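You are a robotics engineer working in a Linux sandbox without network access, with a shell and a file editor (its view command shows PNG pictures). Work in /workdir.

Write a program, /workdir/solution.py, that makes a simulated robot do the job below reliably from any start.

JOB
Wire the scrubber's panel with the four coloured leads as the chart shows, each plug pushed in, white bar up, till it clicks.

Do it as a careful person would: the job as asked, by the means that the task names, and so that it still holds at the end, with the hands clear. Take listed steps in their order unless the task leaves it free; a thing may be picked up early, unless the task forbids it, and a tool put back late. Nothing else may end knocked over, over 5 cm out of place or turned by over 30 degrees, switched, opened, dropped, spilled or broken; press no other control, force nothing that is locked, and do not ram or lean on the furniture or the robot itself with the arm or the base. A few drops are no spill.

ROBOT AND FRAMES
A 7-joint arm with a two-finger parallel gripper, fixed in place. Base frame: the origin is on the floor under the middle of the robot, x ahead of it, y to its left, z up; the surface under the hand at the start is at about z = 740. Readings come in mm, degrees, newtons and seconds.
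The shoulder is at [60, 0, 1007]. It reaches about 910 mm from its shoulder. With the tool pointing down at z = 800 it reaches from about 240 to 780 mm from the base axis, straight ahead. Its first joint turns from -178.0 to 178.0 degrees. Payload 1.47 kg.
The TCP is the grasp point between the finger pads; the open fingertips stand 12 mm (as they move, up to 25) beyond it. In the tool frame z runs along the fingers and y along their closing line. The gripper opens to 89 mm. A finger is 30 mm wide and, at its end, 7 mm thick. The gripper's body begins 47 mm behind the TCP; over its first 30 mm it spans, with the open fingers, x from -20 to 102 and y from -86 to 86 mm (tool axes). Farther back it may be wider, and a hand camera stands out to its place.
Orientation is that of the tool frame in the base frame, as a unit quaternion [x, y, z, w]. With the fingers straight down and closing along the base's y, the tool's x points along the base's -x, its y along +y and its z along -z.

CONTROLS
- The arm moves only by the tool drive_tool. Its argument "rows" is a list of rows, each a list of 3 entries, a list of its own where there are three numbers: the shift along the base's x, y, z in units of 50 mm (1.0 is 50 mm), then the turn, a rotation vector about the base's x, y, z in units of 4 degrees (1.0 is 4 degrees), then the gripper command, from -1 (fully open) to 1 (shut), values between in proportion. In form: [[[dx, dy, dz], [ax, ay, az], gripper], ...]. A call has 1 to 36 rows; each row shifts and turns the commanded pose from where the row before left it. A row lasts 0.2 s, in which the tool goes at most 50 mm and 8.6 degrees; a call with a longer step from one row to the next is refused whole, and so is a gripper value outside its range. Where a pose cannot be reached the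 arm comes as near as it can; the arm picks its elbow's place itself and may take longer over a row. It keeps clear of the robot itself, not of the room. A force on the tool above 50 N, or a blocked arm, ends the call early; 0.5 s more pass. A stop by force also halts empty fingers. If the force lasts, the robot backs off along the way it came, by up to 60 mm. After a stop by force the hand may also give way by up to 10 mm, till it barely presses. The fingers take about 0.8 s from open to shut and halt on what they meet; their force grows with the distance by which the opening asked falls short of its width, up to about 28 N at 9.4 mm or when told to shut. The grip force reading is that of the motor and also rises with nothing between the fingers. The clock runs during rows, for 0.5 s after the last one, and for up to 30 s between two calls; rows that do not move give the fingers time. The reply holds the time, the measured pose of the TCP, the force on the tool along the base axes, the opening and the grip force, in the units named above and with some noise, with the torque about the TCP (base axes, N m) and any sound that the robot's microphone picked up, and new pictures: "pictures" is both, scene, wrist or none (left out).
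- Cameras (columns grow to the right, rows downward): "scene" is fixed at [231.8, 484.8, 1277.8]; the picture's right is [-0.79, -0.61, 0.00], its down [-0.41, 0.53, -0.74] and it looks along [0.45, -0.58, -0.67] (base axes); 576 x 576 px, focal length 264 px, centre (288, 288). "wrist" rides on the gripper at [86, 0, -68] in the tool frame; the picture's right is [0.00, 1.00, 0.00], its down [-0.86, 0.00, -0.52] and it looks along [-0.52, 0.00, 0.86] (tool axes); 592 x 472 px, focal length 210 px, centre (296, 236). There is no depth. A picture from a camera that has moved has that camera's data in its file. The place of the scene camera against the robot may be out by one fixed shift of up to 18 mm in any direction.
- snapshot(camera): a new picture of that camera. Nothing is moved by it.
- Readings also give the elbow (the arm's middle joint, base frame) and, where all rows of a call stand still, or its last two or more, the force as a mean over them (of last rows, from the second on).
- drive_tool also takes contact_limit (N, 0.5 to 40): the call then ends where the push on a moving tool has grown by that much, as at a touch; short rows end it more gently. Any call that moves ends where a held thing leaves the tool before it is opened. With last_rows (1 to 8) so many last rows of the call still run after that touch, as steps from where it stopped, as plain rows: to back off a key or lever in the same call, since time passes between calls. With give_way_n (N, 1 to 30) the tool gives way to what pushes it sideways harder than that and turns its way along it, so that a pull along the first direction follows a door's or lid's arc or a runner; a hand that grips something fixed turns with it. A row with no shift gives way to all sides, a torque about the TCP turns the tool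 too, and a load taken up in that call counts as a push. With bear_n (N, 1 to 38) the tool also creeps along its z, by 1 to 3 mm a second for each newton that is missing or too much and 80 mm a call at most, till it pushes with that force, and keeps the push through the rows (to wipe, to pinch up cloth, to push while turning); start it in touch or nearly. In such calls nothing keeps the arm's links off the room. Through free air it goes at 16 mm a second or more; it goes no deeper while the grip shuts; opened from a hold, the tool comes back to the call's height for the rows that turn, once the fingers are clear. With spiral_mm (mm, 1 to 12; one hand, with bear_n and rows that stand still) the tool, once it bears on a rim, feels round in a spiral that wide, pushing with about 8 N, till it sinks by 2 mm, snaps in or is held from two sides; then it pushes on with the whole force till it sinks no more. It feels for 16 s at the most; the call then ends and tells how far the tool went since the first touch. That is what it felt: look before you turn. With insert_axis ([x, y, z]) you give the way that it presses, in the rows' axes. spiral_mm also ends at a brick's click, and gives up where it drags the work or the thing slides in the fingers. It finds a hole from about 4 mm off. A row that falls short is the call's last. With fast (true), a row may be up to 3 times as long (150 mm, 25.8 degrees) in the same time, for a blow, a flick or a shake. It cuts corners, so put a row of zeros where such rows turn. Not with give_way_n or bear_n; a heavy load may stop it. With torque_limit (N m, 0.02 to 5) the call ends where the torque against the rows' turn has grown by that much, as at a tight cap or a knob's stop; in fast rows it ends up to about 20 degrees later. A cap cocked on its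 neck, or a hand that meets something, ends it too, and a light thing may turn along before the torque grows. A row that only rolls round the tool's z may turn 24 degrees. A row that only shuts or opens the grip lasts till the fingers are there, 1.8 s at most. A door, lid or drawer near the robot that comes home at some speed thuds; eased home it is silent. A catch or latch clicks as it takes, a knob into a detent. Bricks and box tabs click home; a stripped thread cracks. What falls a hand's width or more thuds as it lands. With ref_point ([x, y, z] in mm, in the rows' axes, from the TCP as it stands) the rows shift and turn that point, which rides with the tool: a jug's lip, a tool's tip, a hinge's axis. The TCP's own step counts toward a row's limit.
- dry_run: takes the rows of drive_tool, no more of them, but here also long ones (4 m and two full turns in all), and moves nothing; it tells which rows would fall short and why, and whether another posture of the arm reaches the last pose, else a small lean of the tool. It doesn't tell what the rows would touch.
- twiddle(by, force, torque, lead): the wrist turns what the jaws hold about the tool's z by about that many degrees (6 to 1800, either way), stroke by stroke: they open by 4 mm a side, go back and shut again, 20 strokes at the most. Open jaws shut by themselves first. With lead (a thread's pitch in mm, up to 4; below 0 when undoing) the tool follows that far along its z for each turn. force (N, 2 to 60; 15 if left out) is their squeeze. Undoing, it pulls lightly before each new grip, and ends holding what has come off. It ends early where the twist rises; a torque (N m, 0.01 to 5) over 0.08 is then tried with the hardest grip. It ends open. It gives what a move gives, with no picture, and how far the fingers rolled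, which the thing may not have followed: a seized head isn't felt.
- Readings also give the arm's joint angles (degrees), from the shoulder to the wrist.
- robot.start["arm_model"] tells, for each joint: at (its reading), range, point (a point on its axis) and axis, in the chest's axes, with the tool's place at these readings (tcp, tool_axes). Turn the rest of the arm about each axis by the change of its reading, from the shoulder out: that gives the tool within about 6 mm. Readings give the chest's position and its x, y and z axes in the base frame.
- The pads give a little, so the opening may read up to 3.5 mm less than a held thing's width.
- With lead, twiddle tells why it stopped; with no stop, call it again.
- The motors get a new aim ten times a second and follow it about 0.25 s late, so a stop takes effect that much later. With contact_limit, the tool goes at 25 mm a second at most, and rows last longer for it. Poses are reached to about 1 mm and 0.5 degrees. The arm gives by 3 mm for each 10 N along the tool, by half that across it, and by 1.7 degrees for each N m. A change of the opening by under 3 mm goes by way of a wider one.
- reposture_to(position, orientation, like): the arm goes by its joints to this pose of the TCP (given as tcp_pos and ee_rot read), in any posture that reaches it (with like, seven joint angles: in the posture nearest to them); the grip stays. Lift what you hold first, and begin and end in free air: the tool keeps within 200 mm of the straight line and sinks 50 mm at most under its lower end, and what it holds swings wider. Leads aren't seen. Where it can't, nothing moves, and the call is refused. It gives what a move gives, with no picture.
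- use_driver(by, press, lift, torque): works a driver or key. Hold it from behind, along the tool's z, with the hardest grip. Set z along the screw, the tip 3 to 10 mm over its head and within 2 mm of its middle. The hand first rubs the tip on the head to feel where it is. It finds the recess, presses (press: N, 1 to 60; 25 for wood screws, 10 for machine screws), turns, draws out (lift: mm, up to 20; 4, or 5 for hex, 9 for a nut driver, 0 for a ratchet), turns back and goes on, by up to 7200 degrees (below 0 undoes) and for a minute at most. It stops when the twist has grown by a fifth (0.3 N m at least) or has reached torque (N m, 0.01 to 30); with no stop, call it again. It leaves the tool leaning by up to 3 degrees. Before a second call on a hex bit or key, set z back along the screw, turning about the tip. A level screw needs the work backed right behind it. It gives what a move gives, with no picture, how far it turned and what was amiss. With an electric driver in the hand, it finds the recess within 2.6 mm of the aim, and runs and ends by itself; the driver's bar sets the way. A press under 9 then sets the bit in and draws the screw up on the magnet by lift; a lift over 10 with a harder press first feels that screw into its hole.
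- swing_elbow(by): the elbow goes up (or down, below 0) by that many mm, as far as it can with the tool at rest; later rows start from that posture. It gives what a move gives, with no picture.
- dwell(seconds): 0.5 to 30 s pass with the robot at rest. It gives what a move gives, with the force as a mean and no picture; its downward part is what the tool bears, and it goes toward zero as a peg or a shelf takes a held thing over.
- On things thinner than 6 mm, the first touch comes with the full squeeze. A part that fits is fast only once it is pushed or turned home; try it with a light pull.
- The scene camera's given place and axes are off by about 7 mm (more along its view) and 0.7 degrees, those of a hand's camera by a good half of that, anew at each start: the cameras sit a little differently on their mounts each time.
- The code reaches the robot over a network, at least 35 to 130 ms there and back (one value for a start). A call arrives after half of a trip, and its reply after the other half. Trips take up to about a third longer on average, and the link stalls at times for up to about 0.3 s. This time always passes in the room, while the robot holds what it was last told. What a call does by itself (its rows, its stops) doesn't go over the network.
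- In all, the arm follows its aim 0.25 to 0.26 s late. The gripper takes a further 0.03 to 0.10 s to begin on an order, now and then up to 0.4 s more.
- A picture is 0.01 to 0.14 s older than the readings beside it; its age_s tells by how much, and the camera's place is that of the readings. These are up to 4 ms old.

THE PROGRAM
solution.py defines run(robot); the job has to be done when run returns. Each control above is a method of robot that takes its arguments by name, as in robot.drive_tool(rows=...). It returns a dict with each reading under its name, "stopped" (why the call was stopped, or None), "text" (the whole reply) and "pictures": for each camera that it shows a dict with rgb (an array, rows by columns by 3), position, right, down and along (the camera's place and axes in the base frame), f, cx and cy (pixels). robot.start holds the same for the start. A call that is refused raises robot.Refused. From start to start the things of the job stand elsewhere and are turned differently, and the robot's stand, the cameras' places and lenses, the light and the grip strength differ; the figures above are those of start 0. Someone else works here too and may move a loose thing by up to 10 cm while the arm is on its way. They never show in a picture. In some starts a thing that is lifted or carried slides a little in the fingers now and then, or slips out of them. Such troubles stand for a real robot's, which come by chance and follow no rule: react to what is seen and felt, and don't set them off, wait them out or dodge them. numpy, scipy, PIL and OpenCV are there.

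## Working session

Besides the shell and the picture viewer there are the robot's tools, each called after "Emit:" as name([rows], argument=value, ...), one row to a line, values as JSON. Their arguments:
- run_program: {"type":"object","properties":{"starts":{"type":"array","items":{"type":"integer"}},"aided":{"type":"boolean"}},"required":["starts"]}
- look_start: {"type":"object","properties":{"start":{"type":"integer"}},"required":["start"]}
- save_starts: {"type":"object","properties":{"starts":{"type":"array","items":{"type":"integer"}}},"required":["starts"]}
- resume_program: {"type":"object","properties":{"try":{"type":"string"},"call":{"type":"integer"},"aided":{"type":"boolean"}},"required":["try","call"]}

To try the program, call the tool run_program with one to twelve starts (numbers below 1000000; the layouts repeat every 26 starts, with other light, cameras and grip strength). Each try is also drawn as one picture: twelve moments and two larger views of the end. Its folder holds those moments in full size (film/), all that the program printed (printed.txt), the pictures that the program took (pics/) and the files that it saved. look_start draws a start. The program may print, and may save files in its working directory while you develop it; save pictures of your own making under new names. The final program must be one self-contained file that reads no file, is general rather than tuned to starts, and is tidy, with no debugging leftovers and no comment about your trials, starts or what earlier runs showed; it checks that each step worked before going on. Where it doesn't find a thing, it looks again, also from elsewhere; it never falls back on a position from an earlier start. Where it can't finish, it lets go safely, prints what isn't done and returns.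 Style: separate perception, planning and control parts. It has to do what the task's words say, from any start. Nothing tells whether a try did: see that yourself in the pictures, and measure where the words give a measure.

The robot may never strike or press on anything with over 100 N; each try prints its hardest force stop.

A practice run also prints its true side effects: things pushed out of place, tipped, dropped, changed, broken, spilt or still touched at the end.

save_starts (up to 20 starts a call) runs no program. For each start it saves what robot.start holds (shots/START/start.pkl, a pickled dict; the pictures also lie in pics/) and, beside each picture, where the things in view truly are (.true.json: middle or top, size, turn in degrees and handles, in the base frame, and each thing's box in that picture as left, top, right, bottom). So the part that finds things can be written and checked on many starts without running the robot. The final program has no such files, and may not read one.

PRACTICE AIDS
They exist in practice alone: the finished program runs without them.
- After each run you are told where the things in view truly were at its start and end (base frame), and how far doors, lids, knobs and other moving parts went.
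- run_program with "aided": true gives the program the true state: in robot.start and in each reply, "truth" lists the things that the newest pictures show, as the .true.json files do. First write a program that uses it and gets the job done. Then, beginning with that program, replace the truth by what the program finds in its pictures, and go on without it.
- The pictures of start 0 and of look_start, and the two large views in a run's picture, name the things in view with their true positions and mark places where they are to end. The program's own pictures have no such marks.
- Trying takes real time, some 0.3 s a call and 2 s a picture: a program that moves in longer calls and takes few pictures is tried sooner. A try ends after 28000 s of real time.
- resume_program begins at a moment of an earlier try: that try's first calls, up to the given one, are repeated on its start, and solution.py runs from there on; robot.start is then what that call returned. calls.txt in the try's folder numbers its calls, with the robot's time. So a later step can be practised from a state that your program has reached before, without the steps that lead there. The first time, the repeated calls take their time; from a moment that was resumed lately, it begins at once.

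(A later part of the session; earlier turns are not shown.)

```bash
cd /workdir && grep -E "^(SURVEY|STEP|Setb)|crossings|plug (red|green)|option (red|green)|remedy|unhook" runs/039_start212/log.txt | grep -v "STEP press" | cut -c1-150 | head -150
```

```text
SURVEY 0 views 6 to 11 t 56.1 seated [] home []
   crossings r/g(-248,10) g/r(-150,12)
   plug red [-61.6  67.8   8.2] yaw 31.4 pitch 0.0 roll 0.0 match 0.90
   plug red [-118.9  154.7    7.7] yaw 33.5 pitch 0.0 roll 0.0 match 0.89
   plug green [-73.4  -8.7   9.1] yaw -13.6 pitch 0.0 roll 0.0 match 0.86
   plug green [ -96.4 -111.7    8.2] yaw -13.5 pitch 0.0 roll 0.0 match 0.86
      option red 0 regret 0.0 cover 0.0 burden 0.0 0.5
      option red 3 regret 1.3 cover 0.0 burden 0.0 0.5
      option green 5 regret 1.7 cover 0.0 burden 0.0 0.5
      unhook green 5 2.513148574716827
      option green 7 regret 1.9 cover 0.0 burden 0.0 5.1
STEP lay green body -> None side -1 gap 36.0 cost 0.0/-17.5 hand [-79.  -7.  27.] [-14.   0.   0.] to [-135.   76.   27.] t 56.1
SURVEY 1 views 13 to 17 t 114.6 seated [] home []
   crossings r/g(-262,46) r/g(-246,62)
   plug red [-118.9  154.5    7.9] yaw 35.1 pitch 0.0 roll 0.0 match 0.88
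   plug red [-62.   67.9   8.2] yaw 29.8 pitch 0.0 roll 0.0 match 0.86
   plug green [ -94.9 -110.2    7.9] yaw -22.8 pitch 0.0 roll 0.0 match 0.86
   plug green [-120.4   78.9    8. ] yaw 5.7 pitch 0.0 roll 0.0 match 0.86
      option red 0 regret 19.7 cover 0.0 burden 0.0 0.5
      option red 3 regret 21.4 cover 0.0 burden 0.0 0.5
      option green 5 regret 0.0 cover 0.0 burden 0.0 0.5
      option green 7 regret 1.4 cover 0.0 burden 0.0 5.4
STEP insert green body -> 5 side 1 gap 36.0 cost 0.0/0.5 hand [-126.   78.   26.] [6. 0. 0.] to [-39. -75.  58.] t 114.6
SURVEY 2 views 20 to 24 t 192.2 seated [5] home [5]
   crossings y/g(-172,-102)
   plug red [-119.   154.5    8.1] yaw 35.1 pitch 0.0 roll 0.0 match 0.87
   plug red [-60.8  68.3   8. ] yaw 40.7 pitch 0.0 roll 0.0 match 0.85
   plug green [ -98.7 -111.2    8.2] yaw -5.8 pitch 0.0 roll 0.0 match 0.89
      option red 0 regret 0.0 cover 0.0 burden 0.0 0.0
      option red 3 regret 1.7 cover 0.0 burden 0.0 0.0
      option green 7 regret 6.7 cover 0.0 burden 0.0 4.5
STEP insert red body -> 0 side 1 gap 36.0 cost 0.0/0.0 hand [-124.  151.   26.] [35.  0.  0.] to [-39. 290.  57.] t 192.2
SURVEY 3 views 27 to 31 t 260.1 seated [0, 5] home [0, 5]
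   crossings g/r(-102,30) r/b(-146,194) r/b(-84,266)
   plug red [-46.7 -17.6   8.6] yaw -39.4 pitch 0.0 roll 0.0 match 0.88
   plug green [ -94.4 -114.8    8. ] yaw -45.3 pitch 0.0 roll 0.0 match 0.85
      option red 3 regret 3.9 cover 0.0 burden 0.0 1.5
      option green 7 regret 7.2 cover 0.0 burden 0.0 4.8
STEP insert yellow body -> 6 side 1 gap 36.0 cost 0.0/0.0 hand [-189. -220.   26.] [-5.  0.  0.] to [ -39. -190.   58.] t 260.1
Setback with a yellow plug: the plug has slid too far in the fingers
SURVEY 4 views 34 to 38 t 315.1 seated [0, 5] home [0, 5]
   crossings g/r(-102,30) r/b(-146,194) r/b(-84,266)
   plug red [-46.7 -17.4   8.6] yaw -39.6 pitch 0.0 roll 0.0 match 0.88
   plug green [ -94.3 -114.8    7.8] yaw -46.6 pitch 0.0 roll 0.0 match 0.91
      option red 3 regret 3.9 cover 0.0 burden 0.0 1.6
      option green 7 regret 8.1 cover 0.0 burden 0.0 5.1
STEP insert yellow body -> 2 side 1 gap 36.0 cost 0.0/0.0 hand [-155.  -94.   26.] [21.  0.  0.] to [-39.  75.  58.] t 315.1
SURVEY 5 views 41 to 45 t 393.3 seated [0, 2, 5] home [0, 2, 5]
   crossings y/r(-124,56) r/g(-126,54) g/r(-98,26) r/b(-146,194) r/b(-86,266)
   plug red [-47.  -17.6   8.8] yaw -39.8 pitch 0.0 roll 0.0 match 0.88
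   plug green [ -94.4 -114.9    8.1] yaw -46.8 pitch 0.0 roll 0.0 match 0.88
      option red 3 regret 3.9 cover 0.0 burden 0.0 1.4
      option green 7 regret 0.4 cover 0.0 burden 0.0 25.4
STEP insert yellow body -> 6 side 1 gap 36.0 cost 0.0/6.2 hand [ -78. -158.   26.] [-47.   0.   0.] to [ -39. -190.   57.] t 393.3
SURVEY 6 views 48 to 52 t 451.9 seated [0, 2, 5, 6] home [0, 2, 5, 6]
   crossings y/r(-102,32) r/g(-102,32) r/b(-148,194) r/b(-84,266) y/g(-148,-48) y/g(-100,32)
   plug red [-46.9 -17.7   8.4] yaw -39.7 pitch 0.0 roll 0.0 match 0.86
   plug green [ -94.5 -115.1    7.7] yaw -47.1 pitch 0.0 roll 0.0 match 0.89
      option red 3 regret 3.9 cover 0.0 burden 0.0 1.5
      option green 7 regret 0.4 cover 0.0 burden 0.0 5.2
STEP insert red body -> 3 side 1 gap 36.0 cost 1.5/5.4 hand [-54. -12.  28.] [-40.  -8.  -0.] to [-43.  25.  59.] t 451.9
SURVEY 7 views 55 to 59 t 523.0 seated [0, 2, 3, 5, 6] home [0, 2, 3, 5, 6]
   crossings y/r(-96,50) r/b(-144,192) r/b(-84,266) y/g(-148,-20) y/g(-90,52)
   plug green [ -95.7 -117.8    8.1] yaw -57.3 pitch 0.0 roll 0.0 match 0.89
      option green 7 regret 0.0 cover 0.0 burden 0.0 4.9
STEP insert blue body -> 4 side 1 gap 36.0 cost 0.0/0.0 hand [-34. 153.  26.] [-5.  0.  0.] to [-39. -25.  57.] t 523.0
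SURVEY 8 views 62 to 66 t 586.9 seated [0, 2, 3, 4, 5, 6] home [0, 2, 3, 4, 5, 6]
   crossings g/r(-76,26) r/b(-136,178) y/g(-146,-24) y/g(-94,50) b/y(-100,44)
   plug green [ -95.8 -117.7    8.1] yaw -58.2 pitch 0.0 roll 0.0 match 0.88
      option green 7 regret 0.0 cover 0.0 burden 0.0 5.2
STEP insert green body -> 7 side 1 gap 36.0 cost 3.1/5.2 hand [-102. -108.   29.] [-58. -14.   0.] to [ -45. -290.   60.] t 586.9
SURVEY 9 views 69 to 71 t 653.8 seated [0, 2, 3, 4, 5, 6, 7] home [0, 2, 3, 4, 5, 6, 7]
   crossings r/g(-76,-14) r/g(-50,-30) r/b(-66,208) b/y(-86,20)
      remedy blue 1 ('drag', 'cable', 11.3)
STEP drag blue cable -> None side 1 gap 22.0 cost 7.0/16.8 hand [-139.  166.   25.] [35.  0.  0.] to [-166.   64.   26.] t 653.8
SURVEY 10 views 72 to 74 t 692.0 seated [0, 2, 3, 4, 5, 6, 7] home [0, 2, 3, 4, 5, 6, 7]
   crossings y/r(-88,12) r/g(-76,-14) r/g(-70,-42) r/b(-84,146) g/y(-48,-214) g/y(-38,-226) g/y(-34,-234) b/y(-84,14)
STEP insert blue body -> 1 side 1 gap 36.0 cost 1.3/1.3 hand [-47. 161.  26.] [24.  0.  0.] to [-39. 190.  57.] t 692.0
SURVEY 11 views 77 to 81 t 757.6 seated [0, 1, 2, 3, 4, 5, 6, 7] home []
   crossings y/r(-96,22) r/g(-80,-12) r/g(-86,2) r/g(-68,-6) r/g(-64,-10) r/b(-96,176) r/b(-100,38) g/y(-66,-184)
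SURVEY 12 views 82 to 86 t 900.8 seated [0, 1, 2, 3, 4, 5, 6, 7] home [0, 1, 2, 4, 5, 6]
   crossings y/r(-94,24) r/g(-76,-12) r/g(-60,-18) r/b(-98,42) r/b(-84,182) g/y(-64,-184)
SURVEY 13 views 87 to 91 t 958.1 seated [0, 1, 2, 3, 4, 5, 6, 7] home [0, 1, 2, 3, 4, 5, 6, 7]
   crossings y/r(-94,24) r/g(-74,-10) r/g(-82,0) r/b(-98,42) r/b(-86,180) b/y(-86,16)
```

```bash
cd /workdir && ls && wc -l src/* && cat src/d_*.py
```

```text
__pycache__
ba.py
base.py
build.sh
c1.txt
cache
cache.py
cal0.npy
ch1.py
ch2.py
ch3.py
ch4.py
ch5.py
ch6.py
ch7.py
ch8.py
ch9.py
clasp.py
clasp2.py
cmp.py
crop.py
cross_0.pkl
cross_1.pkl
cs.py
d0a.pkl
d0b.pkl
d1a.pkl
d1b.pkl
d2a.pkl
d2b.pkl
d3a.pkl
d3b.pkl
dec.py
drags.py
e1.py
e2.py
e3.py
e4.py
ed.py
ends.py
exp.sh
f0.txt
f1.txt
fake.py
fin.py
final.py
final.sh
final_v10.py
flat.py
h1.py
h2.py
h3.py
inhand.py
knock.py
lay.py
lays.py
lg.sh
lint.py
log.txt
main.py
main_pre.py
mont.py
off.py
ortho.py
panels.pkl
pics
prs.py
ps.py
pts0.npy
recon.py
rect.py
rect2.py
rect3.py
rect4.py
refind.py
rs.sh
runs
sc.py
seat.py
seat0.pkl
seat1.pkl
sheet.py
shots
so.py
solution.py
src
src_v1
src_v10
src_v2
src_v3
src_v4
src_v5
src_v6
src_v7
src_v8
src_v8pre
src_v9
start0
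sub.py
t1.py
t2.py
t3.py
t4.py
tools.py
top.py
v
vs.py
x1.py
x2.py
x3.py
x4.py
x5.py
x6.py
x7.py
x8.py
x9.py
xc.py
xc0.txt
xc1.txt
xing.py
xv.py
   131 src/a_model.py
   261 src/b_perception.py
   536 src/c_plugs.py
   648 src/d_planning.py
   495 src/e_control.py
    70 src/z_dev.py
  2141 total


# ======================================================================================
# Planning
# ======================================================================================

CARRY_Z = 70.0          # a carried plug passes over those that are already in
HAUL_Z = 165.0          # a cable held this high lifts a plug that hung over the table's edge clear
SAFE_Z = 150.0          # at this height the hand passes over the whole panel
LEAD_SPAN = 340.0       # how far apart a lead's plugs may be without a pull on its cable
NOSE_UP = 3.0           # how far a plug's nose is raised as it meets the socket
DETOUR = 10.0           # the cost of handling a plug once more before it can be put in


class Reach:
    """What the arm can reach.

    The last joint's stop lies just where the camera faces the robot, so the wrist is always
    wound to one side (+1 or -1) of it, and gets only a little past the stop by swinging the elbow.
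    """

    UPPER_ARM, FOREARM, FOREARM_KINK, WRIST_OFFSET, WRIST_TO_TCP = 297.7, 351.2, 12.75, 76.0, 247.0

    def __init__(self, panel, side):
        self.panel, self.side = panel, side
        self.shoulder = transform(inverse(panel), SHOULDER)

    def slack(self, hand, side):
        """Positive if the arm reaches this pose with room to spare; in about degrees."""
        turns = -side * np.radians(np.arange(8.0, 150, 6))
        outward = np.outer(np.cos(turns), hand[:3, 0]) + np.outer(np.sin(turns), hand[:3, 1])
        arm = hand[:3, 3] + self.WRIST_TO_TCP * hand[:3, 2] - self.WRIST_OFFSET * outward - self.shoulder
        length = np.linalg.norm(arm, axis=1)
        cosine = (self.FOREARM ** 2 + length ** 2 - self.UPPER_ARM ** 2) / (2 * self.FOREARM * length)
        swing = np.degrees(np.arccos(np.clip(cosine, -1, 1))) + self.FOREARM_KINK
        across = (np.cross(outward, hand[:3, 2]) * arm).sum(axis=1)
        needed = np.abs(np.degrees(np.arctan2(across, (outward * arm).sum(axis=1))))
        return np.minimum.reduce([0.82 * swing - needed, (638 - length) / 2, (length - 200) / 2]).max()

    def choose_side(self, hands):
        """The side that serves all these poses best, and its cost (infinite if neither does)."""
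        costs = {}
        for side in (self.side, -self.side):
            slack = min(self.slack(hand, side) for hand in hands)
            costs[side] = np.inf if slack <= 0 else 0.4 * max(0, 6 - slack) + 0.5 * (side != self.side)
        side = min(costs, key=costs.get)
        return side, costs[side]

    def bearing(self, place):
        """The direction from the shoulder to this place."""
        offset = place - self.shoulder
        return np.degrees(np.arctan2(offset[1], offset[0]))

    def overhead(self, hand, side):
        """This pose at the safe height, and drawn toward the shoulder if that is too far out."""
        lifted = shifted(hand, [0, 0, max(0, SAFE_Z - hand[2, 3])])
        inward = -direction(self.bearing(hand[:3, 3]))
        choices = [shifted(lifted, back * inward) for back in range(0, 61, 15)]
        return next((choice for choice in choices if self.slack(choice, side) > 2), lifted)

    def viewpoint(self, camera, yaw, pitch):
        """A pose of the hand that brings the camera as nearly as can be to this place and turn."""
        bearing = self.bearing(camera)
        toward = np.sign(wrap(bearing + 30 * self.side - yaw))
        changes = itertools.product(range(0, 121, 6), range(0, 31, 6), range(-80, 241, 40))
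        for turn, lean, nearer in sorted(changes, key=lambda c: c[0] + 2 * c[1] + abs(c[2])):
            eye = pose(camera - nearer * direction(bearing), yaw + toward * turn, pitch + lean)
            hand = eye @ pose(-CAMERA_IN_HAND)
            if self.slack(hand, self.side) > 3:
                return hand
        return None


def survey_viewpoints(table, effort, first, all_sockets):
    """Places for the camera (x, y, z, yaw, pitch) along the part of the panel where work is left.

    With more effort they are spread more widely, and lie elsewhere.
    """
    places = [plug.place for plug in table.loose]
    ys = [y for socket, y in enumerate(SOCKET_Y) if socket not in table.seated] + [y for _, y, _ in places]
    if effort or first:
        ys = [side * (340 + 50 * min(effort, 3)) for side in (-1, 1)]
    ends = [SOCKET_Y[0], SOCKET_Y[-1]] if all_sockets or not ys else [min(ys) - 40, max(ys) + 40]
    low, high = min(ys + ends), max(ys + ends)
    count = max(3, int(np.ceil((high - low) / 170)) + 1)
    xs, z = ((-220, -120), 240) if effort < 2 else (((-90, -180), 200), ((-200, -300), 260))[effort % 2]
    viewpoints = []
    for index, y in enumerate((low + high) / 2 + np.linspace(-0.5, 0.5, count) * max(high - low, 220)):
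        nearest = min((place[0] for place in places if abs(place[1] - y) < 200), default=0)
        x = xs[(index + effort) % 2]
        viewpoints.append((min(x, nearest + 10 - 0.7 * (max(xs) - x)), y, z, 0, 0))
    return viewpoints


# ---- What is in the way --------------------------------------------------------------

@functools.lru_cache(maxsize=None)
def hand_underside(gap):
    """Points all over the undersides of the hand's parts, and points between the fingertips."""
    body = [((-22, 22), (-gap / 2 - 54, gap / 2 + 54), (42,)), ((-104, -20), (-28, 28), (46,)),
            ((-60, 60), (-60, 60), (85,)), ((-100, 100), (-100, 100), (190,))]
    points = []
    for (x0, x1), (y0, y1), (z, *_) in finger_boxes(gap) + body:
        step = 2.5 if z < -10 else 6.0 if z < 50 else 20.0
        xs, ys = (np.linspace(a, b, int((b - a) / step) + 2) for a, b in ((x0, x1), (y0, y1)))
        points.append(plane_grid(xs, ys, z).reshape(-1, 3))
    between = plane_grid(np.linspace(-15, 15, 13), np.linspace(-gap / 2, gap / 2, 13), -FINGER_LENGTH)
    return np.concatenate(points), between.reshape(-1, 3)


def backed_off(hand):
    """The pose from which the fingers slide down over what they are to hold."""
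    return shifted(hand, 22 * np.cross(direction(heading(hand)), hand[:3, 1]))


def plug_outline(plug, margin=0.0):
    """Corner points around a plug, from its tip to its tail."""
    wide, high = PLUG_HALF_WIDTH + margin, PLUG_HALF_HEIGHT
    return transform(plug, np.concatenate([
        corners((PLUG_BACK - margin, PLUG_TIP + margin), (-wide, wide), (-high, high)),
        corners((PLUG_TAIL - margin,), (-3 - margin, 3 + margin), (0,))]))


@functools.lru_cache(maxsize=None)
def panel_heights():
    panel = HeightMap()
    panel.add(corners((1, 200), (-344, 344), (7,)))
    panel.add(corners((LABEL_X - 3, 200), (-333, 333), (92,)))
    panel.add(corners((48, 200), (-333, 333), (140,)))
    panel.add(corners((170, 200), (-720, 720), (400,)))
    for y in SOCKET_Y:
        panel.add(corners((-1, LABEL_X), (y - 17, y + 17), (SOCKET_Z + 15,)))
    return panel.heights


def brink(spot):
    """The cost of leaving something at this pose for its being near the table's front edge."""
    return (max(0, TABLE_FRONT + 100 - spot[0, 3]) / 20) ** 3


class Surroundings:
    """What is in the hand's way when it handles one plug: solid things, and cables that give."""

    def __init__(self, table, plug):
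        self.table, self.plug = table, plug
        self.solid = HeightMap(panel_heights().copy())
        for other in table.loose + list(table.seated.values()):
            if other is not plug:
                self.solid.add(plug_outline(other.pose, 0.5))
        self.own_cable = trace_cable(table.leads[plug.colour], plug)
        own = table.leads[plug.colour].heights.copy()
        own[self.solid.outline(plug_outline(plug.pose, 6))] = 0
        for piece in [plug.pose @ pose([PLUG_TAIL - 6, 0, 0])] + self.own_cable:
            own[self.solid.outline(transform(piece, corners((-7, 7), (-7, 7), (0,))))] = 0
        others = [lead.heights for colour, lead in table.leads.items() if colour != plug.colour]
        self.cables = HeightMap(np.maximum.reduce(others + [own]))
        loops = [lead.heights for colour, lead in table.leads.items() if table.anchored(colour)]
        self.loops = HeightMap(sum(loops, HeightMap().heights))

    def collides(self, hand, gap):
        """Whether the hand meets something solid at this pose or on its way straight down to it."""
        points = transform(hand, hand_underside(gap)[0])
        return bool((self.solid.at(points) > points[:, 2]).any())

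    def snag(self, hand, gap):
        """The cost of the cables that the hand would press down or catch between its fingers."""
        if self.collides(hand, gap) or self.collides(backed_off(hand), gap):
            return np.inf
        pressed, caught = (np.maximum(self.cables.at(points) - points[:, 2] - 1, 0)
                           for points in (transform(hand, part) for part in hand_underside(gap)))
        return 0.3 * (np.minimum(pressed / 4, 1) + pressed / 20).sum() + 0.9 * np.minimum(caught / 4, 1).sum()

    def hooks(self, hands):
        """Whether the fingers, going through these poses, catch a lead that is in at both ends."""
        tips = np.concatenate([transform(hand, hand_underside(22.0)[1]) for hand in hands])
        return (self.loops.at(tips) > np.maximum(tips[:, 2] - 2, 0)).sum() > 4

    def cover(self):
        """The cost of the cables that would be lifted with the plug."""
        top = plane_grid(np.arange(PLUG_TAIL - 6, PLUG_TIP, 2.5), np.arange(-7.5, 8, 2.5), 0).reshape(-1, 3)
        on_body = top[:, 0] > PLUG_BACK
        points, surface = transform(self.plug.pose, top), self.plug.place[2] + np.where(on_body, 7, 3)
        any_cable, loop = self.cables.at(points) > surface, self.loops.at(points) > surface
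        return (any_cable * np.where(on_body, 1.2, 0.4) + 0.8 * loop).sum()

    def burden(self):
        """The cost of the other plugs that lie on this one's cable and would be scooped up by it."""
        lead, cost = self.table.leads[self.plug.colour], 0.0
        for other in self.table.loose:
            if other.colour != self.plug.colour and other.propped:
                heights = lead.heights[lead.outline(plug_outline(other.pose, 9))]
                if ((heights > 0) & (heights < other.place[2] + 4)).sum() > 5:
                    cost += DETOUR * np.clip(2 - distance(other.pose, self.plug.pose) / 130, 0.2, 1.2)
        return cost

    def overlying(self):
        """The colours of the leads that lie across this plug's cable."""
        around = plane_grid(np.arange(-4.0, 5, 2), np.arange(-4.0, 5, 2), 0).reshape(-1, 3)
        pieces = [self.plug.pose @ pose([PLUG_TAIL, 0, 0])] + self.own_cable
        near = np.array([transform(piece, around) for piece in pieces])
        own = np.maximum(self.table.leads[self.plug.colour].at(near).max(axis=1), 4)
        return [colour for colour, lead in self.table.leads.items()
                if self.plug.place[2] < 20 and (lead.at(near).max(axis=1) > own + 1).any()]

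    def passes(self, colour, goal):
        """How often the plug passes over this lead on its straight way to this pose."""
        return ndimage.label(self.table.leads[colour].at(np.linspace(self.plug.place, goal[:3, 3], 120)))[1]

    def passed(self, goal):
        """Those of the overlying leads that the plug passes on its straight way to this pose."""
        return {colour for colour in self.overlying if self.passes(colour, goal)}

    def clasps(self, colour):
        """Whether the cable, from this plug on, runs first over that lead and then under it."""
        course = np.array([piece[:2, 3] for piece in [self.plug.pose] + self.own_cable])
        met = []
        for place, upper, lower in self.table.crossings:
            gaps = np.linalg.norm(course - place[:2], axis=1)
            if {upper, lower} == {colour, self.plug.colour} and gaps.min() < 10:
                met.append((gaps.argmin(), upper))
        on_top = [upper for upper, _ in itertools.groupby(upper for _, upper in sorted(met))]
        return on_top == [self.plug.colour, colour]

    def clutter(self, spot):
        """The cost of having a plug lie at this pose."""
        points = transform(spot, plane_grid(np.arange(-30.0, 31, 4), np.arange(-28.0, 29, 4), 0).reshape(-1, 3))
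        return 0.3 * (self.solid.at(points) > 0).sum() + 0.012 * self.cables.at(points).sum() + brink(spot)


# ---- Grasps --------------------------------------------------------------------------

@dataclass
class Grasp:
    plug: Plug
    hand: np.ndarray
    gap: float          # the opening with which the fingers come down
    cost: float
    part: str           # where the fingers go: "body" or "cable"
    proper: bool = False    # whether the plug can be pushed home with this grasp

    def held(self):
        """The plug's pose in the hand once the fingers have squared its body."""
        held = inverse(self.hand) @ self.plug.pose
        forward = held[:3, 0] * [1, 0, 1] / np.hypot(held[0, 0], held[2, 0])
        side = np.abs(held[1, 1:3]).argmax()
        across = np.array([0.0, np.sign(held[1, 1 + side]), 0.0])
        axes = [across, np.cross(forward, across)] if side == 0 else [np.cross(across, forward), across]
        held[:3, :3], held[1, 3] = np.stack([forward] + axes, axis=1), 0
        return held

    def carrying(self, start, goal):
        """Poses of the hand that take the plug from under the sockets, up, along the panel, and down."""
        beneath = max(0, plug_outline(start)[:, 0].max() + 7) if abs(start[1, 3]) < SOCKET_Y[0] + 45 else 0
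        freed = shifted(start, [-beneath, 0, 3])
        lifted, over = (shifted(end, [0, 0, max(CARRY_Z - end[2, 3], 15)]) for end in (freed, goal))
        away = [shifted(end, [min(0, -60 - end[0, 3]), 0, 0]) for end in (lifted, over)]
        return [plug @ inverse(self.held) for plug in (freed, lifted, *away, over, goal)]


def hand_astride(place, yaw, gap, front, below, floor, lean=0.0, roll=0.0):
    """The hand astride a line through this place.
< truncated lines 393-530 >
...      if not around.collides(entered, 22.0):
                    path = grasp.carrying(grasp.plug.pose, before_socket(socket))
                    best = cheapest([best, self.step("insert", grasp, path, 0, socket, [beyond])])
        return best

    def presses(self, socket):
        return sum(old.kind == "press" and old.socket == socket for old in self.tried)

    def pressing(self, socket):
        """Taking a plug that sticks in its socket by its body again, which squares it, and pushing it home."""
        if self.presses(socket) > 3:
            return None
        plug, home, steps = self.table.seated[socket], socket_pose(socket), []
        around = Surroundings(self.table, plug)
        for (room, room_cost), lean in itertools.product(((12, 0), (7, 1)), (0, 8, 14, 20)):
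            gap = plug.width + room
            pressed = hand_astride(home[:3, 3], 0, gap, 6, PLUG_HALF_HEIGHT + 0.2 * lean, 0, lean)
            hand = shifted(pressed, [min(plug.place[0] - home[0, 3], 0), 0, 0])
            grasp = Grasp(plug, hand, gap, 0.1 * lean + room_cost + around.snag(hand, gap), "body")
            steps.append(self.step("press", grasp, [pressed], 0, socket, [shifted(pressed, [8, 0, 0])]))
        return cheapest(steps)

    def putting_down(self, grasp, start):
        """The path that lays a plug, which is held at this pose before a socket, on a free place near by."""
        around, paths = Surroundings(self.table, grasp.plug), []
        for x, y in itertools.product(range(-160, -59, 20), range(-100, 101, 20)):
            spot = pose([x, start[1, 3] + y, PLUG_HALF_HEIGHT + 1.5])
            path = grasp.carrying(start, spot)
            strain = max(0, 3 - self.reach.slack(path[-1], self.reach.side))
            paths.append((around.clutter(spot) + 0.015 * distance(spot, start) + strain, path))
        return min(paths, key=lambda path: path[0])[1]

    def prospect(self, errand, around, spot):
        """The cost of having the plug lie at this pose, from where it has to be put in later.

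        A cable from a seated plug that is left in a hairpin would spring out over the table's edge.
        """
        hairpin = 0.0
        if errand.anchored:
            hairpin = max(0, 150 - abs(spot[1, 3] - errand.partner[1, 3])) * max(0, -80 - spot[0, 3]) / 400
            spot = sprung_back(spot, errand.partner)
        plug = Plug(errand.plug.colour, spot, 1.0)
        hands = {lean: hand_astride(plug.place, heading(spot), 36, 9.5, 7.5, 1.5, lean) for lean in (0, 14, 20)}
        grasps = [Grasp(plug, hand, 36, 0.1 * lean, "body", True) for lean, hand in hands.items()]
        onward = self.insertion(around, grasps, errand.socket)
        far = distance(spot, socket_pose(errand.socket))
        taut = max(0, distance(spot, errand.partner) - LEAD_SPAN)
        return around.clutter(spot) + (onward.cost if onward else DETOUR) + 0.01 * far + 0.1 * taut + hairpin

    def laying(self, errand, around, grasps, across=None):
        """Carrying the plug to a free place; if a colour is given, to one just across that lead.

        One that does not lie bar up is let go half turned over; its cable does the rest.
        """
        plug = errand.plug
        face = 90 * round(plug.roll / 90)
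        releases = [(3.5 - turn / 10, pose([0, 0, 12], roll=face - turn * np.sign(face))) for turn in (35, 10)]
        releases = releases if face else [(0, pose([0, 0, 1.5]))]
        spots = [pose([x, SOCKET_Y[errand.socket] + y, PLUG_HALF_HEIGHT], yaw) for x, y, yaw in
                 itertools.product(range(-220, -69, 30), range(-150, 151, 30), range(-45, 46, 15))]
        side = np.sign((SOCKET_Y[errand.socket] if errand.anchored else plug.place[1]) - errand.partner[1, 3])
        spots = [spot for spot in spots if (spot[1, 3] - errand.partner[1, 3]) * side > 50
                 and (across is None or around.passes(across, spot) == 1)]
        spots.sort(key=lambda spot: around.clutter(spot) + 0.01 * distance(spot, plug.pose)
                   + 0.02 * abs(heading(spot)))
        spots = sorted(((self.prospect(errand, around, spot), spot) for spot in spots[:80]), key=lambda s: s[0])
        best = None
        for grasp in grasps if spots else ():
            if best and grasp.cost + spots[0][0] >= best.cost:
                break
            if self.reach.choose_side([grasp.hand])[1] < np.inf:
                for (cost, spot), (extra, release) in itertools.product(spots[:30], releases):
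                    path = grasp.carrying(plug.pose, spot @ release)
                    best = cheapest([best, self.step("lay", grasp, path, cost + extra)])
        return best

    def drag(self, around, grasp, way, length, outlook):
        """Drawing a grasp so far this way; None if the plug would not follow as planned.

        A long pull, or one on the cable far from the plug, has to go along the cable.
        """
        chord = (grasp.hand - grasp.plug.pose)[:3, 3]
        lengthwise = grasp.part == "cable" and chord @ way >= 0.88 * np.linalg.norm(chord)
        if not lengthwise and (length > 120 or np.linalg.norm(chord) > STIFF_LENGTH):
            return None
        sweep = [shifted(grasp.hand, back * way + [0, 0, 5]) for back in range(0, length + 1, 15)]
        snags = sum(around.snag(hand, 22.0 if grasp.part == "body" else 5.0) for hand in sweep[1:])
        cost = outlook + 0.15 * snags + 2 * DETOUR * around.hooks(sweep[1:]) + 0.5 * brink(sweep[-1])
        hanging = max(0, transform(grasp.hand, hand_underside(grasp.gap)[0])[:, 2].min() - 8)
        return self.step("drag", grasp, [sweep[0], sweep[-1], shifted(sweep[-1], [0, 0, -4 - hanging])], cost)

    def dragging(self, errand, around, grasps):
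        """Drawing the plug backward over the table, by its body or its cable, from under other things."""
        plug = errand.plug
        grasps = [grasp for grasp in grasps if self.reach.choose_side([grasp.hand])[1] < np.inf]
        grasps.sort(key=lambda grasp: grasp.cost)
        far = [grasp for grasp in grasps[8:] if distance(grasp.hand, plug.pose) > STIFF_LENGTH]
        yaw = heading(around.own_cable[0] if plug.vague and around.own_cable else plug.pose)
        steps, in_the_way = [], around.passed(before_socket(errand.socket))
        for turn, length in itertools.product(range(-90, 91, 30), (45, 75, 105, 150)) if grasps else ():
            way = -direction(yaw + turn)
            spot = pose([*(plug.place + length * way)[:2], PLUG_HALF_HEIGHT], yaw)
            outlook = self.prospect(errand, around, spot) + 0.02 * abs(turn) + 0.01 * length
            outlook += 2 * self.tangle(errand, in_the_way - around.passed(spot))
            steps += [self.drag(around, grasp, way, length, outlook) for grasp in grasps[:8] + far[:3]]
        return cheapest(steps)

    def hauling(self, anchor, socket):
        """Fetching a plug that hangs over the table's edge, by the cable from its seated partner.

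        The plug is lifted and lands before its socket; the hand draws back as it lays the cable down.
        """
        course = trace_cable(self.table.leads[anchor.colour], anchor, 300)
        course = [piece for piece in course if TABLE_FRONT + 5 < piece[0, 3] < TABLE_FRONT + 30]
        if not course:
            return None
        end = Plug(anchor.colour, course[-1] @ pose([PLUG_TAIL, 0, 0], 180), 1.0)
        inward = 0.3 * (anchor.place - end.place)
        raised = shifted(end.pose, [inward[0], inward[1], HAUL_Z - end.place[2]])
        toward = np.sign(SOCKET_Y[socket] - anchor.place[1])
        swing = ((-200, 105, HAUL_Z, 0.5), (-100, 185, HAUL_Z, 1), (-215, 130, 14, 1), (-215, 130, 4, 1))
        grasps, steps = cable_grasps(Surroundings(self.table, end)), []
        for grasp, turn in itertools.product(grasps[:12], (100, 80, 60)):
            pieces = [pose([x, anchor.place[1] + toward * y, z], 180 - toward * turn * share)
                      for x, y, z, share in swing]
            path = [piece @ inverse(grasp.held) for piece in [raised] + pieces]
            steps.append(self.step("haul", grasp, path, 0.1 * (100 - turn)))
        return cheapest(steps)

    def remedy(self, errand, around):
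        """A step that makes it easier to put this plug in."""
        grasps = body_grasps(around, rolls=(0, -8, 8, -15, 15))
        drag = self.dragging(errand, around, grasps + cable_grasps(around))
        lay = self.laying(errand, around, grasps)
        log("         drag", drag and (drag.cost, drag.grasp.cost, drag.grasp.hand[:3, 3].round(), drag.path[-1][:3, 3].round()), "lay", lay and lay.cost, len(around.overlying))
        if drag:
            drag.cost += 2.0 if errand.plug.upright else DETOUR
        if lay:
            hooked = around.passed(lay.path[-1]) | around.passed(before_socket(errand.socket))
            lay.cost += around.cover() + around.burden() + 2 * self.tangle(errand, hooked)
        return cheapest([drag, lay])

    def unhooking(self, errand, around):
        """Laying the plug back across a lead round which its cable is hooked; that comes before all else.

        Such a hook would take up the slack that both leads need to reach their sockets.
        """
        step = cheapest(self.laying(errand, around, body_grasps(around), colour) for colour in COLOURS
                        if apart(self.wiring, colour, errand.plug.colour) and around.clasps(colour))
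        log("      unhook", errand.plug.colour, errand.socket, step.cost) if step else None
        return step and replace(step, cost=step.cost + around.cover() + around.burden() - 2 * DETOUR)

    def errands(self):
        """Gives each loose plug its socket, left to left, so that no lead gets a loop."""
        errands = []
        for colour in COLOURS:
            sockets = [socket for socket, wanted in enumerate(self.wiring) if wanted == colour]
            empty = [socket for socket in sockets if socket not in self.table.seated]
            loose = [plug for plug in self.table.loose if plug.colour == colour]
            loose.sort(key=lambda plug: -transform(plug.pose, [-70, 0, 0])[1])
            if len(loose) == len(empty) == 2:
                errands += [Errand(loose[end], empty[end], loose[1 - end].pose) for end in (0, 1)]
            elif loose and empty:
                socket = min(empty, key=lambda socket: abs(SOCKET_Y[socket] - loose[0].place[1]))
                errands.append(Errand(loose[0], socket, socket_pose(sum(sockets) - socket), len(empty) == 1))
        return errands

    def next_step(self):
        """The most promising step for the plugs that are not in, or None."""
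        errands = self.errands()
        lost = set(range(len(SOCKET_Y))) - set(self.table.seated) - {errand.socket for errand in errands}
        best = cheapest(self.hauling(anchor, socket) for socket in lost
                        for anchor in self.table.seated.values() if anchor.colour == self.wiring[socket])
        options = []
        for errand, regret in zip(errands, regrets(errands, self.wiring)):
            around = Surroundings(self.table, errand.plug)
            step = self.insertion(around, body_grasps(around), errand.socket)
            log("      option", errand.plug.colour, errand.socket, "regret %.1f cover %.1f burden %.1f" % (regret, around.cover(), around.burden()), step and round(float(step.cost), 1))
            if step:
                step.cost += regret + around.cover() + around.burden()
                step.cost += self.tangle(errand, around.passed(before_socket(errand.socket)))
            options.append((regret, errand, around))
            best = cheapest([best, step, self.unhooking(errand, around)])
        for regret, errand, around in sorted(options, key=lambda option: option[0]):
            if best is None or best.cost > DETOUR + regret + 3:
                step = self.remedy(errand, around)
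                log("      remedy", errand.plug.colour, errand.socket, step and (step.kind, step.grasp.part, round(float(step.cost), 1)))
                if step:
                    step.cost = DETOUR + regret + 0.6 * step.cost
                best = cheapest([best, step])
        return best


# ---- The order of the plugs ----------------------------------------------------------

def cable_course(one, other):
    """Points of a curve along which a cable will roughly lie, with its plugs at these poses."""
    t = np.linspace(0, 1, 40)[:, None]
    for bulge in range(300, 0, -15):
        a, b, c, d = (transform(plug, [PLUG_TAIL - back, 0, 0])[:2]
                      for plug, back in ((one, 0), (one, bulge), (other, bulge), (other, 0)))
        points = (1 - t) ** 3 * a + 3 * (1 - t) ** 2 * t * b + 3 * (1 - t) * t ** 2 * c + t ** 3 * d
        if np.linalg.norm(np.diff(points, axis=0), axis=1).sum() < CABLE_LENGTH - 10:
            break
    return points


def regrets(errands, wiring):
    """For each errand: how much more trouble is to be expected in all if it is done first.

    Trouble comes where a plug is carried past its partner (a loop), where it drags its partner
    along, and where a cable comes to lie across a plug that has yet to be taken, or fences it in.
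    """
    everything = frozenset(range(len(errands)))
    leads = {frozenset(i for i in everything if errands[i].plug.colour == colour) for colour in COLOURS}

    @functools.lru_cache(maxsize=None)
    def covering(moved):
        first, *second = (errands[i] for i in moved)
        other_end = socket_pose(second[0].socket) if second else first.partner
        course = cable_course(socket_pose(first.socket), other_end)
        costs = []
        for errand in errands:
            way = np.linspace(errand.plug.place[:2], [-60, SOCKET_Y[errand.socket]], 40)
            gaps = np.linalg.norm(way[:, None] - course, axis=2).min(axis=1)
            covered = (1.8 if second or first.anchored else 1.0) * np.exp(-(gaps[0] / 30) ** 2)
            fenced = apart(wiring, errand.plug.colour, first.plug.colour) and gaps.min() < 8
            costs.append(DETOUR * max(covered, 2.0 * fenced))
        return costs

    def trouble(index, done):
        errand, cost = errands[index], 0.0
        for lead in leads:
            if lead & done and index not in lead:
                cost += covering(lead & done)[index]
            elif index in lead and len(lead - done) == 2:
                start, goal = np.array([errand.plug.place[1], SOCKET_Y[errand.socket]]) - errand.partner[1, 3]
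                cost += 3 * DETOUR * np.clip((20 - goal * np.sign(start)) / 50, 0, 1)
                cost += 0.03 * max(0, distance(socket_pose(errand.socket), errand.partner) - LEAD_SPAN)
        return cost

    @functools.lru_cache(maxsize=None)
    def still_to_come(done):
        return min((trouble(i, done) + still_to_come(done | {i}) for i in everything - done), default=0.0)

    nothing = frozenset()
    least = still_to_come(nothing)
    return [trouble(i, nothing) + still_to_come(frozenset([i])) - least for i in range(len(errands))]
```

```bash
cd /workdir && sed -n 240,392p src/d_planning.py
```

```text
    proper: bool = False    # whether the plug can be pushed home with this grasp

    def held(self):
        """The plug's pose in the hand once the fingers have squared its body."""
        held = inverse(self.hand) @ self.plug.pose
        forward = held[:3, 0] * [1, 0, 1] / np.hypot(held[0, 0], held[2, 0])
        side = np.abs(held[1, 1:3]).argmax()
        across = np.array([0.0, np.sign(held[1, 1 + side]), 0.0])
        axes = [across, np.cross(forward, across)] if side == 0 else [np.cross(across, forward), across]
        held[:3, :3], held[1, 3] = np.stack([forward] + axes, axis=1), 0
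        return held

    def carrying(self, start, goal):
        """Poses of the hand that take the plug from under the sockets, up, along the panel, and down."""
        beneath = max(0, plug_outline(start)[:, 0].max() + 7) if abs(start[1, 3]) < SOCKET_Y[0] + 45 else 0
        freed = shifted(start, [-beneath, 0, 3])
        lifted, over = (shifted(end, [0, 0, max(CARRY_Z - end[2, 3], 15)]) for end in (freed, goal))
        away = [shifted(end, [min(0, -60 - end[0, 3]), 0, 0]) for end in (lifted, over)]
        return [plug @ inverse(self.held) for plug in (freed, lifted, *away, over, goal)]


def hand_astride(place, yaw, gap, front, below, floor, lean=0.0, roll=0.0):
    """The hand astride a line through this place.

    Its fingers reach front past the place and below under it, but stay floor above the table.
    """
    axes = pose(yaw=yaw, roll=roll)[:3, :3]
    hand = pose(place, yaw, 0, roll) @ pose(pitch=lean)
    wide = gap / 2 + FINGER_THICKNESS
    tips = corners((-FINGER_HALF_WIDTH, FINGER_HALF_WIDTH), (-wide, wide), (-FINGER_LENGTH,))
    local = transform(pose(pitch=lean), tips)
    hand = shifted(hand, axes @ [front - local[:, 0].max(), 0, -below - local[:, 2].min()])
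    return shifted(hand, axes[:, 2] * max(0, floor - transform(hand, tips)[:, 2].min()) / axes[2, 2])


def body_grasps(around, rolls=(0,)):
    """The ways to take a plug by its body that hit nothing solid, the best first."""
    plug = around.plug
    if plug.vague:
        return []
    pitch = plug.pitch if abs(plug.pitch) > 6 else 0.0
    rooms = ((15, 0), (10, 1), (6, 4))
    fronts = ((9.5, 0), (5, 1.5), (0, 4), (-6, 8), (18, 3), (28, 8))
    postures = ((0, 0), (0, 8), (0, 14), (0, 20), (180, 0))
    found = []
    for (room, room_cost), (front, front_cost), (back, lean), roll, tip in itertools.product(
            rooms, fronts, postures, {plug.tilt + roll for roll in rolls} | {plug.tilt / 2}, (1.5, 6.0)):
        askew = abs(roll - plug.tilt)
        if (lean > 10 or askew) and (tip > 2 or front < 5):
            continue
        gap = plug.width + room
        sense = -1 if back else 1
        hand = hand_astride(plug.place, heading(plug.pose) + back, gap, front, plug.half_height + 1 - tip,
                            tip, lean + sense * pitch, sense * roll)
        shallow = max(0, -transform(inverse(hand), plug.place)[2] - FINGER_LENGTH + 2.5)
        cost = room_cost + front_cost + 0.4 * (tip - 1.5) + 0.1 * lean + 0.3 * askew + 1.5 * shallow
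        proper = plug.upright and not back and 0 <= front < 10 and askew < 5
        found.append(Grasp(plug, hand, gap, cost + around.snag(hand, gap), "body", proper))
    return sorted((grasp for grasp in found if grasp.cost < np.inf), key=lambda grasp: grasp.cost)


def cable_grasps(around):
    """The ways to take a plug's cable that hit nothing solid, the best first.

    A cable's height is only roughly known, so it is best to reach far below it.
    Far from the plug it is taken only if it runs straight, since a pull would merely unbend it.
    """
    found = []
    for index, piece in list(enumerate(around.own_cable))[2::2]:
        arc = (index + 1) * CABLE_STEP - PLUG_TAIL
        if arc > STIFF_LENGTH and distance(piece, around.plug.pose) < 0.95 * arc:
            break
        depths = [(22, 0), (8, 4)] if piece[2, 3] > 10 else [(22, 0)]
        for gap, back, roll, (below, risk) in itertools.product((22.0, 14.0), (0, 180), (0, -10, 10), depths):
            yaw = heading(piece) + back
            hand = hand_astride(piece[:3, 3], yaw, gap, FINGER_HALF_WIDTH, below, 0.3, roll=roll)
            cost = 2 + 0.25 * index + 0.3 * (22 - gap) + 0.5 * abs(roll) + 2 * bool(back) + risk
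            found.append(Grasp(around.plug, hand, gap, cost + around.snag(hand, gap), "cable"))
    return sorted((grasp for grasp in found if grasp.cost < np.inf), key=lambda grasp: grasp.cost)


# ---- Steps ---------------------------------------------------------------------------

@dataclass
class Errand:
    """A loose plug, the socket that it is meant for, and the pose of its lead's other plug."""
    plug: Plug
    socket: int
    partner: np.ndarray
    anchored: bool = False      # whether that other plug is in its socket


@dataclass
class Step:
    """Take hold and follow a path; then push the plug into a socket, or just let go."""
    kind: str
    grasp: Grasp
    path: list
    side: int
    cost: float
    socket: int = None
    further: tuple = ()     # poses after the path that the arm has to reach in order to push


def cheapest(steps):
    possible = [step for step in steps if step and step.cost < np.inf]
    return min(possible, key=lambda step: step.cost, default=None)


def before_socket(socket):
    """The pose from which a plug is pushed in. Its nose points a little up, as the push tips it down."""
    return socket_pose(socket) @ pose([PLUG_TIP - 21, 0, 0.6], pitch=NOSE_UP) @ pose([-PLUG_TIP, 0, 0])


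def sprung_back(spot, anchor):
    """How a plug laid at this pose comes to lie, as the cable from its seated partner turns it."""
    chord = (spot - anchor)[:2, 3]
    bow = np.clip(103 - 0.22 * np.linalg.norm(chord), 0, 90)
    return pose(spot[:3, 3], np.degrees(np.arctan2(chord[1], chord[0])) - np.sign(chord[1]) * bow)


def apart(wiring, one, other):
    """Whether the leads of these two colours need not cross once they are in."""
    order = [colour for colour in wiring if colour in (one, other)]
    return one != other and order[0] != order[2]


class Planner:
    """Chooses the next step from what lies on the table."""

    def __init__(self, reach, table, wiring, tried):
        """tried holds the earlier steps that did not bring a plug home; their like is avoided."""
        self.reach, self.table, self.wiring, self.tried = reach, table, wiring, tried

    def step(self, kind, grasp, path, cost, socket=None, further=()):
        """Makes a step, and adds the costs of its grasp and of reaching it all."""
        above = shifted(grasp.hand, [0, 0, 70])
        side, strain = self.reach.choose_side([grasp.hand, above, *path[-2:], *further])
        for old in self.tried:
            same_plug = distance(old.grasp.plug.pose, grasp.plug.pose) < 25
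            if same_plug and (old.kind, old.grasp.part) == (kind, grasp.part):
                same_grasp = np.abs(old.grasp.hand - grasp.hand)[:3].dot([30, 30, 30, 1]).max() < 4
                cost += 2 + 3 * same_grasp + 2 * (distance(old.path[-1], path[-1]) < 40)
        return Step(kind, grasp, path, side, cost + grasp.cost + strain, socket, tuple(further))

    def tangle(self, errand, colours):
        """The cost of carrying a plug back over these leads, which hooks its cable round them.

        A single hook does no harm where the two leads cross in the end anyway.
        """
        count = sum(3 if apart(self.wiring, colour, errand.plug.colour) else 1 for colour in colours)
        return 1.5 * DETOUR * max(0, count - 1)
```

```bash
cd /workdir && cp -r src src_v11pre && cat dec.py cmp.py clasp.py; sed -n '/def upper_lead/,$p' src/c_plugs.py; ls runs | tail -30; ls cache | wc -l; nproc
```

```text
# dec.py out [run k ...] : planner decisions on cached surveys
import sys,glob,pickle,time
from clasp import *
out={}; sel=sys.argv[2:]
if sel and not sel[0].startswith('%'): main._file=builtins.print
for n,f in enumerate(sorted(glob.glob('cache/*.pkl'))):
    run=f[6:-4]
    if sel and (n%2!=int(sel[0][1]) if sel[0].startswith('%') else run!=sel[0]): continue
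    for k,(C,s,T) in enumerate(tables(run)):
        if not T.loose or (sel[1:] and str(k) not in sel[1:]): continue
        st=Planner(Reach(C['frame'],s['side']),T,C['wiring'],[]).next_step()
        out[run,k]=st and (st.kind,st.grasp.plug.colour,st.grasp.part,st.socket,st.grasp.gap,st.grasp.hand[:3,3].round().tolist(),st.path[-1][:3,3].round().tolist(),round(float(st.cost),1))
        if sel[1:]: print(k,out[run,k])
pickle.dump(out,open(sys.argv[1],'wb'))
import pickle,sys
def L(n): return {**pickle.load(open(f'{n}a.pkl','rb')),**pickle.load(open(f'{n}b.pkl','rb'))}
a,b=L(sys.argv[1]),L(sys.argv[2]); print(len(a))
for k in sorted(a):
    if (a[k] and a[k][:7])!=(b[k] and b[k][:7]): print(k,'\n   ',a[k],'\n   ',b[k])
import glob,pickle,gzip,sys,re,numpy as np
from main import *
import main; main._file=lambda *a:None
import builtins; print=builtins.print
import os
X={k:v for f in glob.glob('cross_*.pkl') for k,v in pickle.load(open(f,'rb')).items()}
def tables(run):
    C=pickle.load(gzip.open(f'cache/{run}.pkl'))
    for k,t in enumerate(C['tables']):
        s=t['s']
        yield C,s,Table({c:HeightMap(h.astype(np.float32)/4) for c,h in t['leads'].items()},[Plug(*p) for p in s['loose']],{n:Plug(*p) for n,p in s['seated'].items()},t.get('crossings') or X.get((run,k),()))
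def clasps(T,plug,goal):
    course=trace_cable(T.leads[plug.colour],plug,240)
    way=np.linspace(plug.place,goal,120); out=[]
    own=T.leads[plug.colour]
    for c,lead in T.leads.items():
        if c==plug.colour: continue
        passes=ndimage.label(ndimage.binary_closing(lead.at(way)>0,iterations=3))[1]
        pts=np.array([transform(plug.pose,[x,0,0]) for x in (-14,-20)]+[p[:3,3] for p in course])
        pts=np.concatenate([np.linspace(a,b,3,endpoint=False) for a,b in zip(pts,pts[1:])])
        hit=np.flatnonzero(lead.at(pts)>0)
        if len(hit) and passes:
            near=pts[hit[0]]+plane_grid(np.arange(-12,13,2.),np.arange(-12,13,2.),0).reshape(-1,3)
            a,b=lead.at(near),own.at(near)
            out.append((c,passes,int(hit[0]*2),round(float(np.median(a[a>0])-np.median(b[b>0]))) if (b>0).any() and (a>0).any() else None,T.anchored(c)))
    return out
if __name__=='__main__':
  for f in sorted(glob.glob('cache/*.pkl')):
    run=f[6:-4]; L=open(f'runs/{run}/log.txt').read().split('\n')
    steps={}; k=-1
    for i,l in enumerate(L):
        if l.startswith('SURVEY'): k=int(l.split()[1])
        if l.startswith('STEP insert') or l.startswith('STEP lay'): steps[k]=[l,'']
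        if l.startswith('Setb') and k in steps: steps[k][1]=l[14:70]
    for k,(C,s,T) in enumerate(tables(run)):
        if k in steps:
            l=steps[k][0]; col=l.split()[2]; hand=np.array(re.search(r'hand \[(.*?)\]',l).group(1).split(),float); to=np.array(re.search(r'to \[(.*?)\]',l).group(1).split(),float)
            plug=min((p for p in T.loose if p.colour==col),key=lambda p:np.linalg.norm(p.place-hand))
            r=clasps(T,plug,to)
            if r: print(run,k,l.split()[1],col,l.split()[5],plug.place.round()[:2],r,steps[k][1])
def upper_lead(views, place, colours):
    """Which of two leads that meet here lies on top, or None: it runs on and cuts the other in two."""
    window = place + plane_grid(np.arange(-20.0, 21), np.arange(-20.0, 21), 0)
    views = [view for view in views if view.sees(view.project(window)).mean() > 0.9]
    votes = set()
    for view in sorted(views, key=lambda view: np.linalg.norm(view.camera[:3, 3] - place))[:2]:
        masks = [view.read(view.leads[colour], view.project(window)) > 0.5 for colour in colours]
        counts = []
        for own, other in (masks, masks[::-1]):
            pieces, _ = ndimage.label(own, np.ones((3, 3)))
            counts.append(sum((pieces == label).sum() > 12 for label in set(pieces[own & grown(other, 9)])))
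        if sorted(counts) == [1, 2]:
            votes.add(colours[counts.index(1)])
    return votes.pop() if len(votes) == 1 else None


def find_crossings(views, leads, plugs):
    """The places where one lead is seen to pass over another, each with the upper and the lower colour.

    A plug's black boot cuts its lead in two as well, but is no crossing.
    """
    boots = [(plug.colour, transform(plug.pose, PLUG_PARTS["boot"]).mean(axis=0)) for plug in plugs]
    crossings = []
    for pair in itertools.combinations(leads, 2):
        both = grown(leads[pair[0]].heights > 0, 3) & grown(leads[pair[1]].heights > 0, 3)
        meetings, count = ndimage.label(both)
        for row, column in ndimage.center_of_mass(both, meetings, range(1, count + 1)):
            place = np.array([HeightMap.XS[round(row)], HeightMap.YS[round(column)], 5.0])
            upper = upper_lead(views, place, pair)
            lower = pair[upper == pair[0]]
            if upper and all(colour != lower or np.linalg.norm(boot - place) > 20 for colour, boot in boots):
                crossings.append((place, upper, lower))
    return crossings


@dataclass
class Table:
    """All that one look along the panel has shown."""
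    leads: dict         # colour: HeightMap
    loose: list         # plugs on the table
    seated: dict        # socket: the plug in it
    crossings: list = ()    # (place, upper colour, lower colour)

    def anchored(self, colour):
        """Whether both ends of this lead are in their sockets."""
        return sum(plug.colour == colour for plug in self.seated.values()) == 2


def read_table(views, wiring, before):
    """What these views show; a socket that is not in sight stays as it was before."""
    seated = {socket: plug for socket, plug in {**before.seated, **find_seated(views, wiring)}.items() if plug}
    loose = []
    for colour in COLOURS:
        count = sum(wanted == colour and socket not in seated for socket, wanted in enumerate(wiring))
        loose += find_plugs(views, colour, count, seated, before.loose) if count else []
    leads = map_leads(views)
    return Table(leads, loose, seated, find_crossings(views, leads, loose))
037_start182
037_start184
037_start188
037_start189
037_start190
037_start191
037_start192
037_start195
037_start197
037_start198
037_start199
037_start203
038_start185
038_start186
038_start187
038_start196
038_start200
038_start201
038_start202
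038_start204
038_start205
038_start206
038_start207
038_start210
039_start212
039_start236
039_start238
039_start262
039_start264
039_start288
65
2
```

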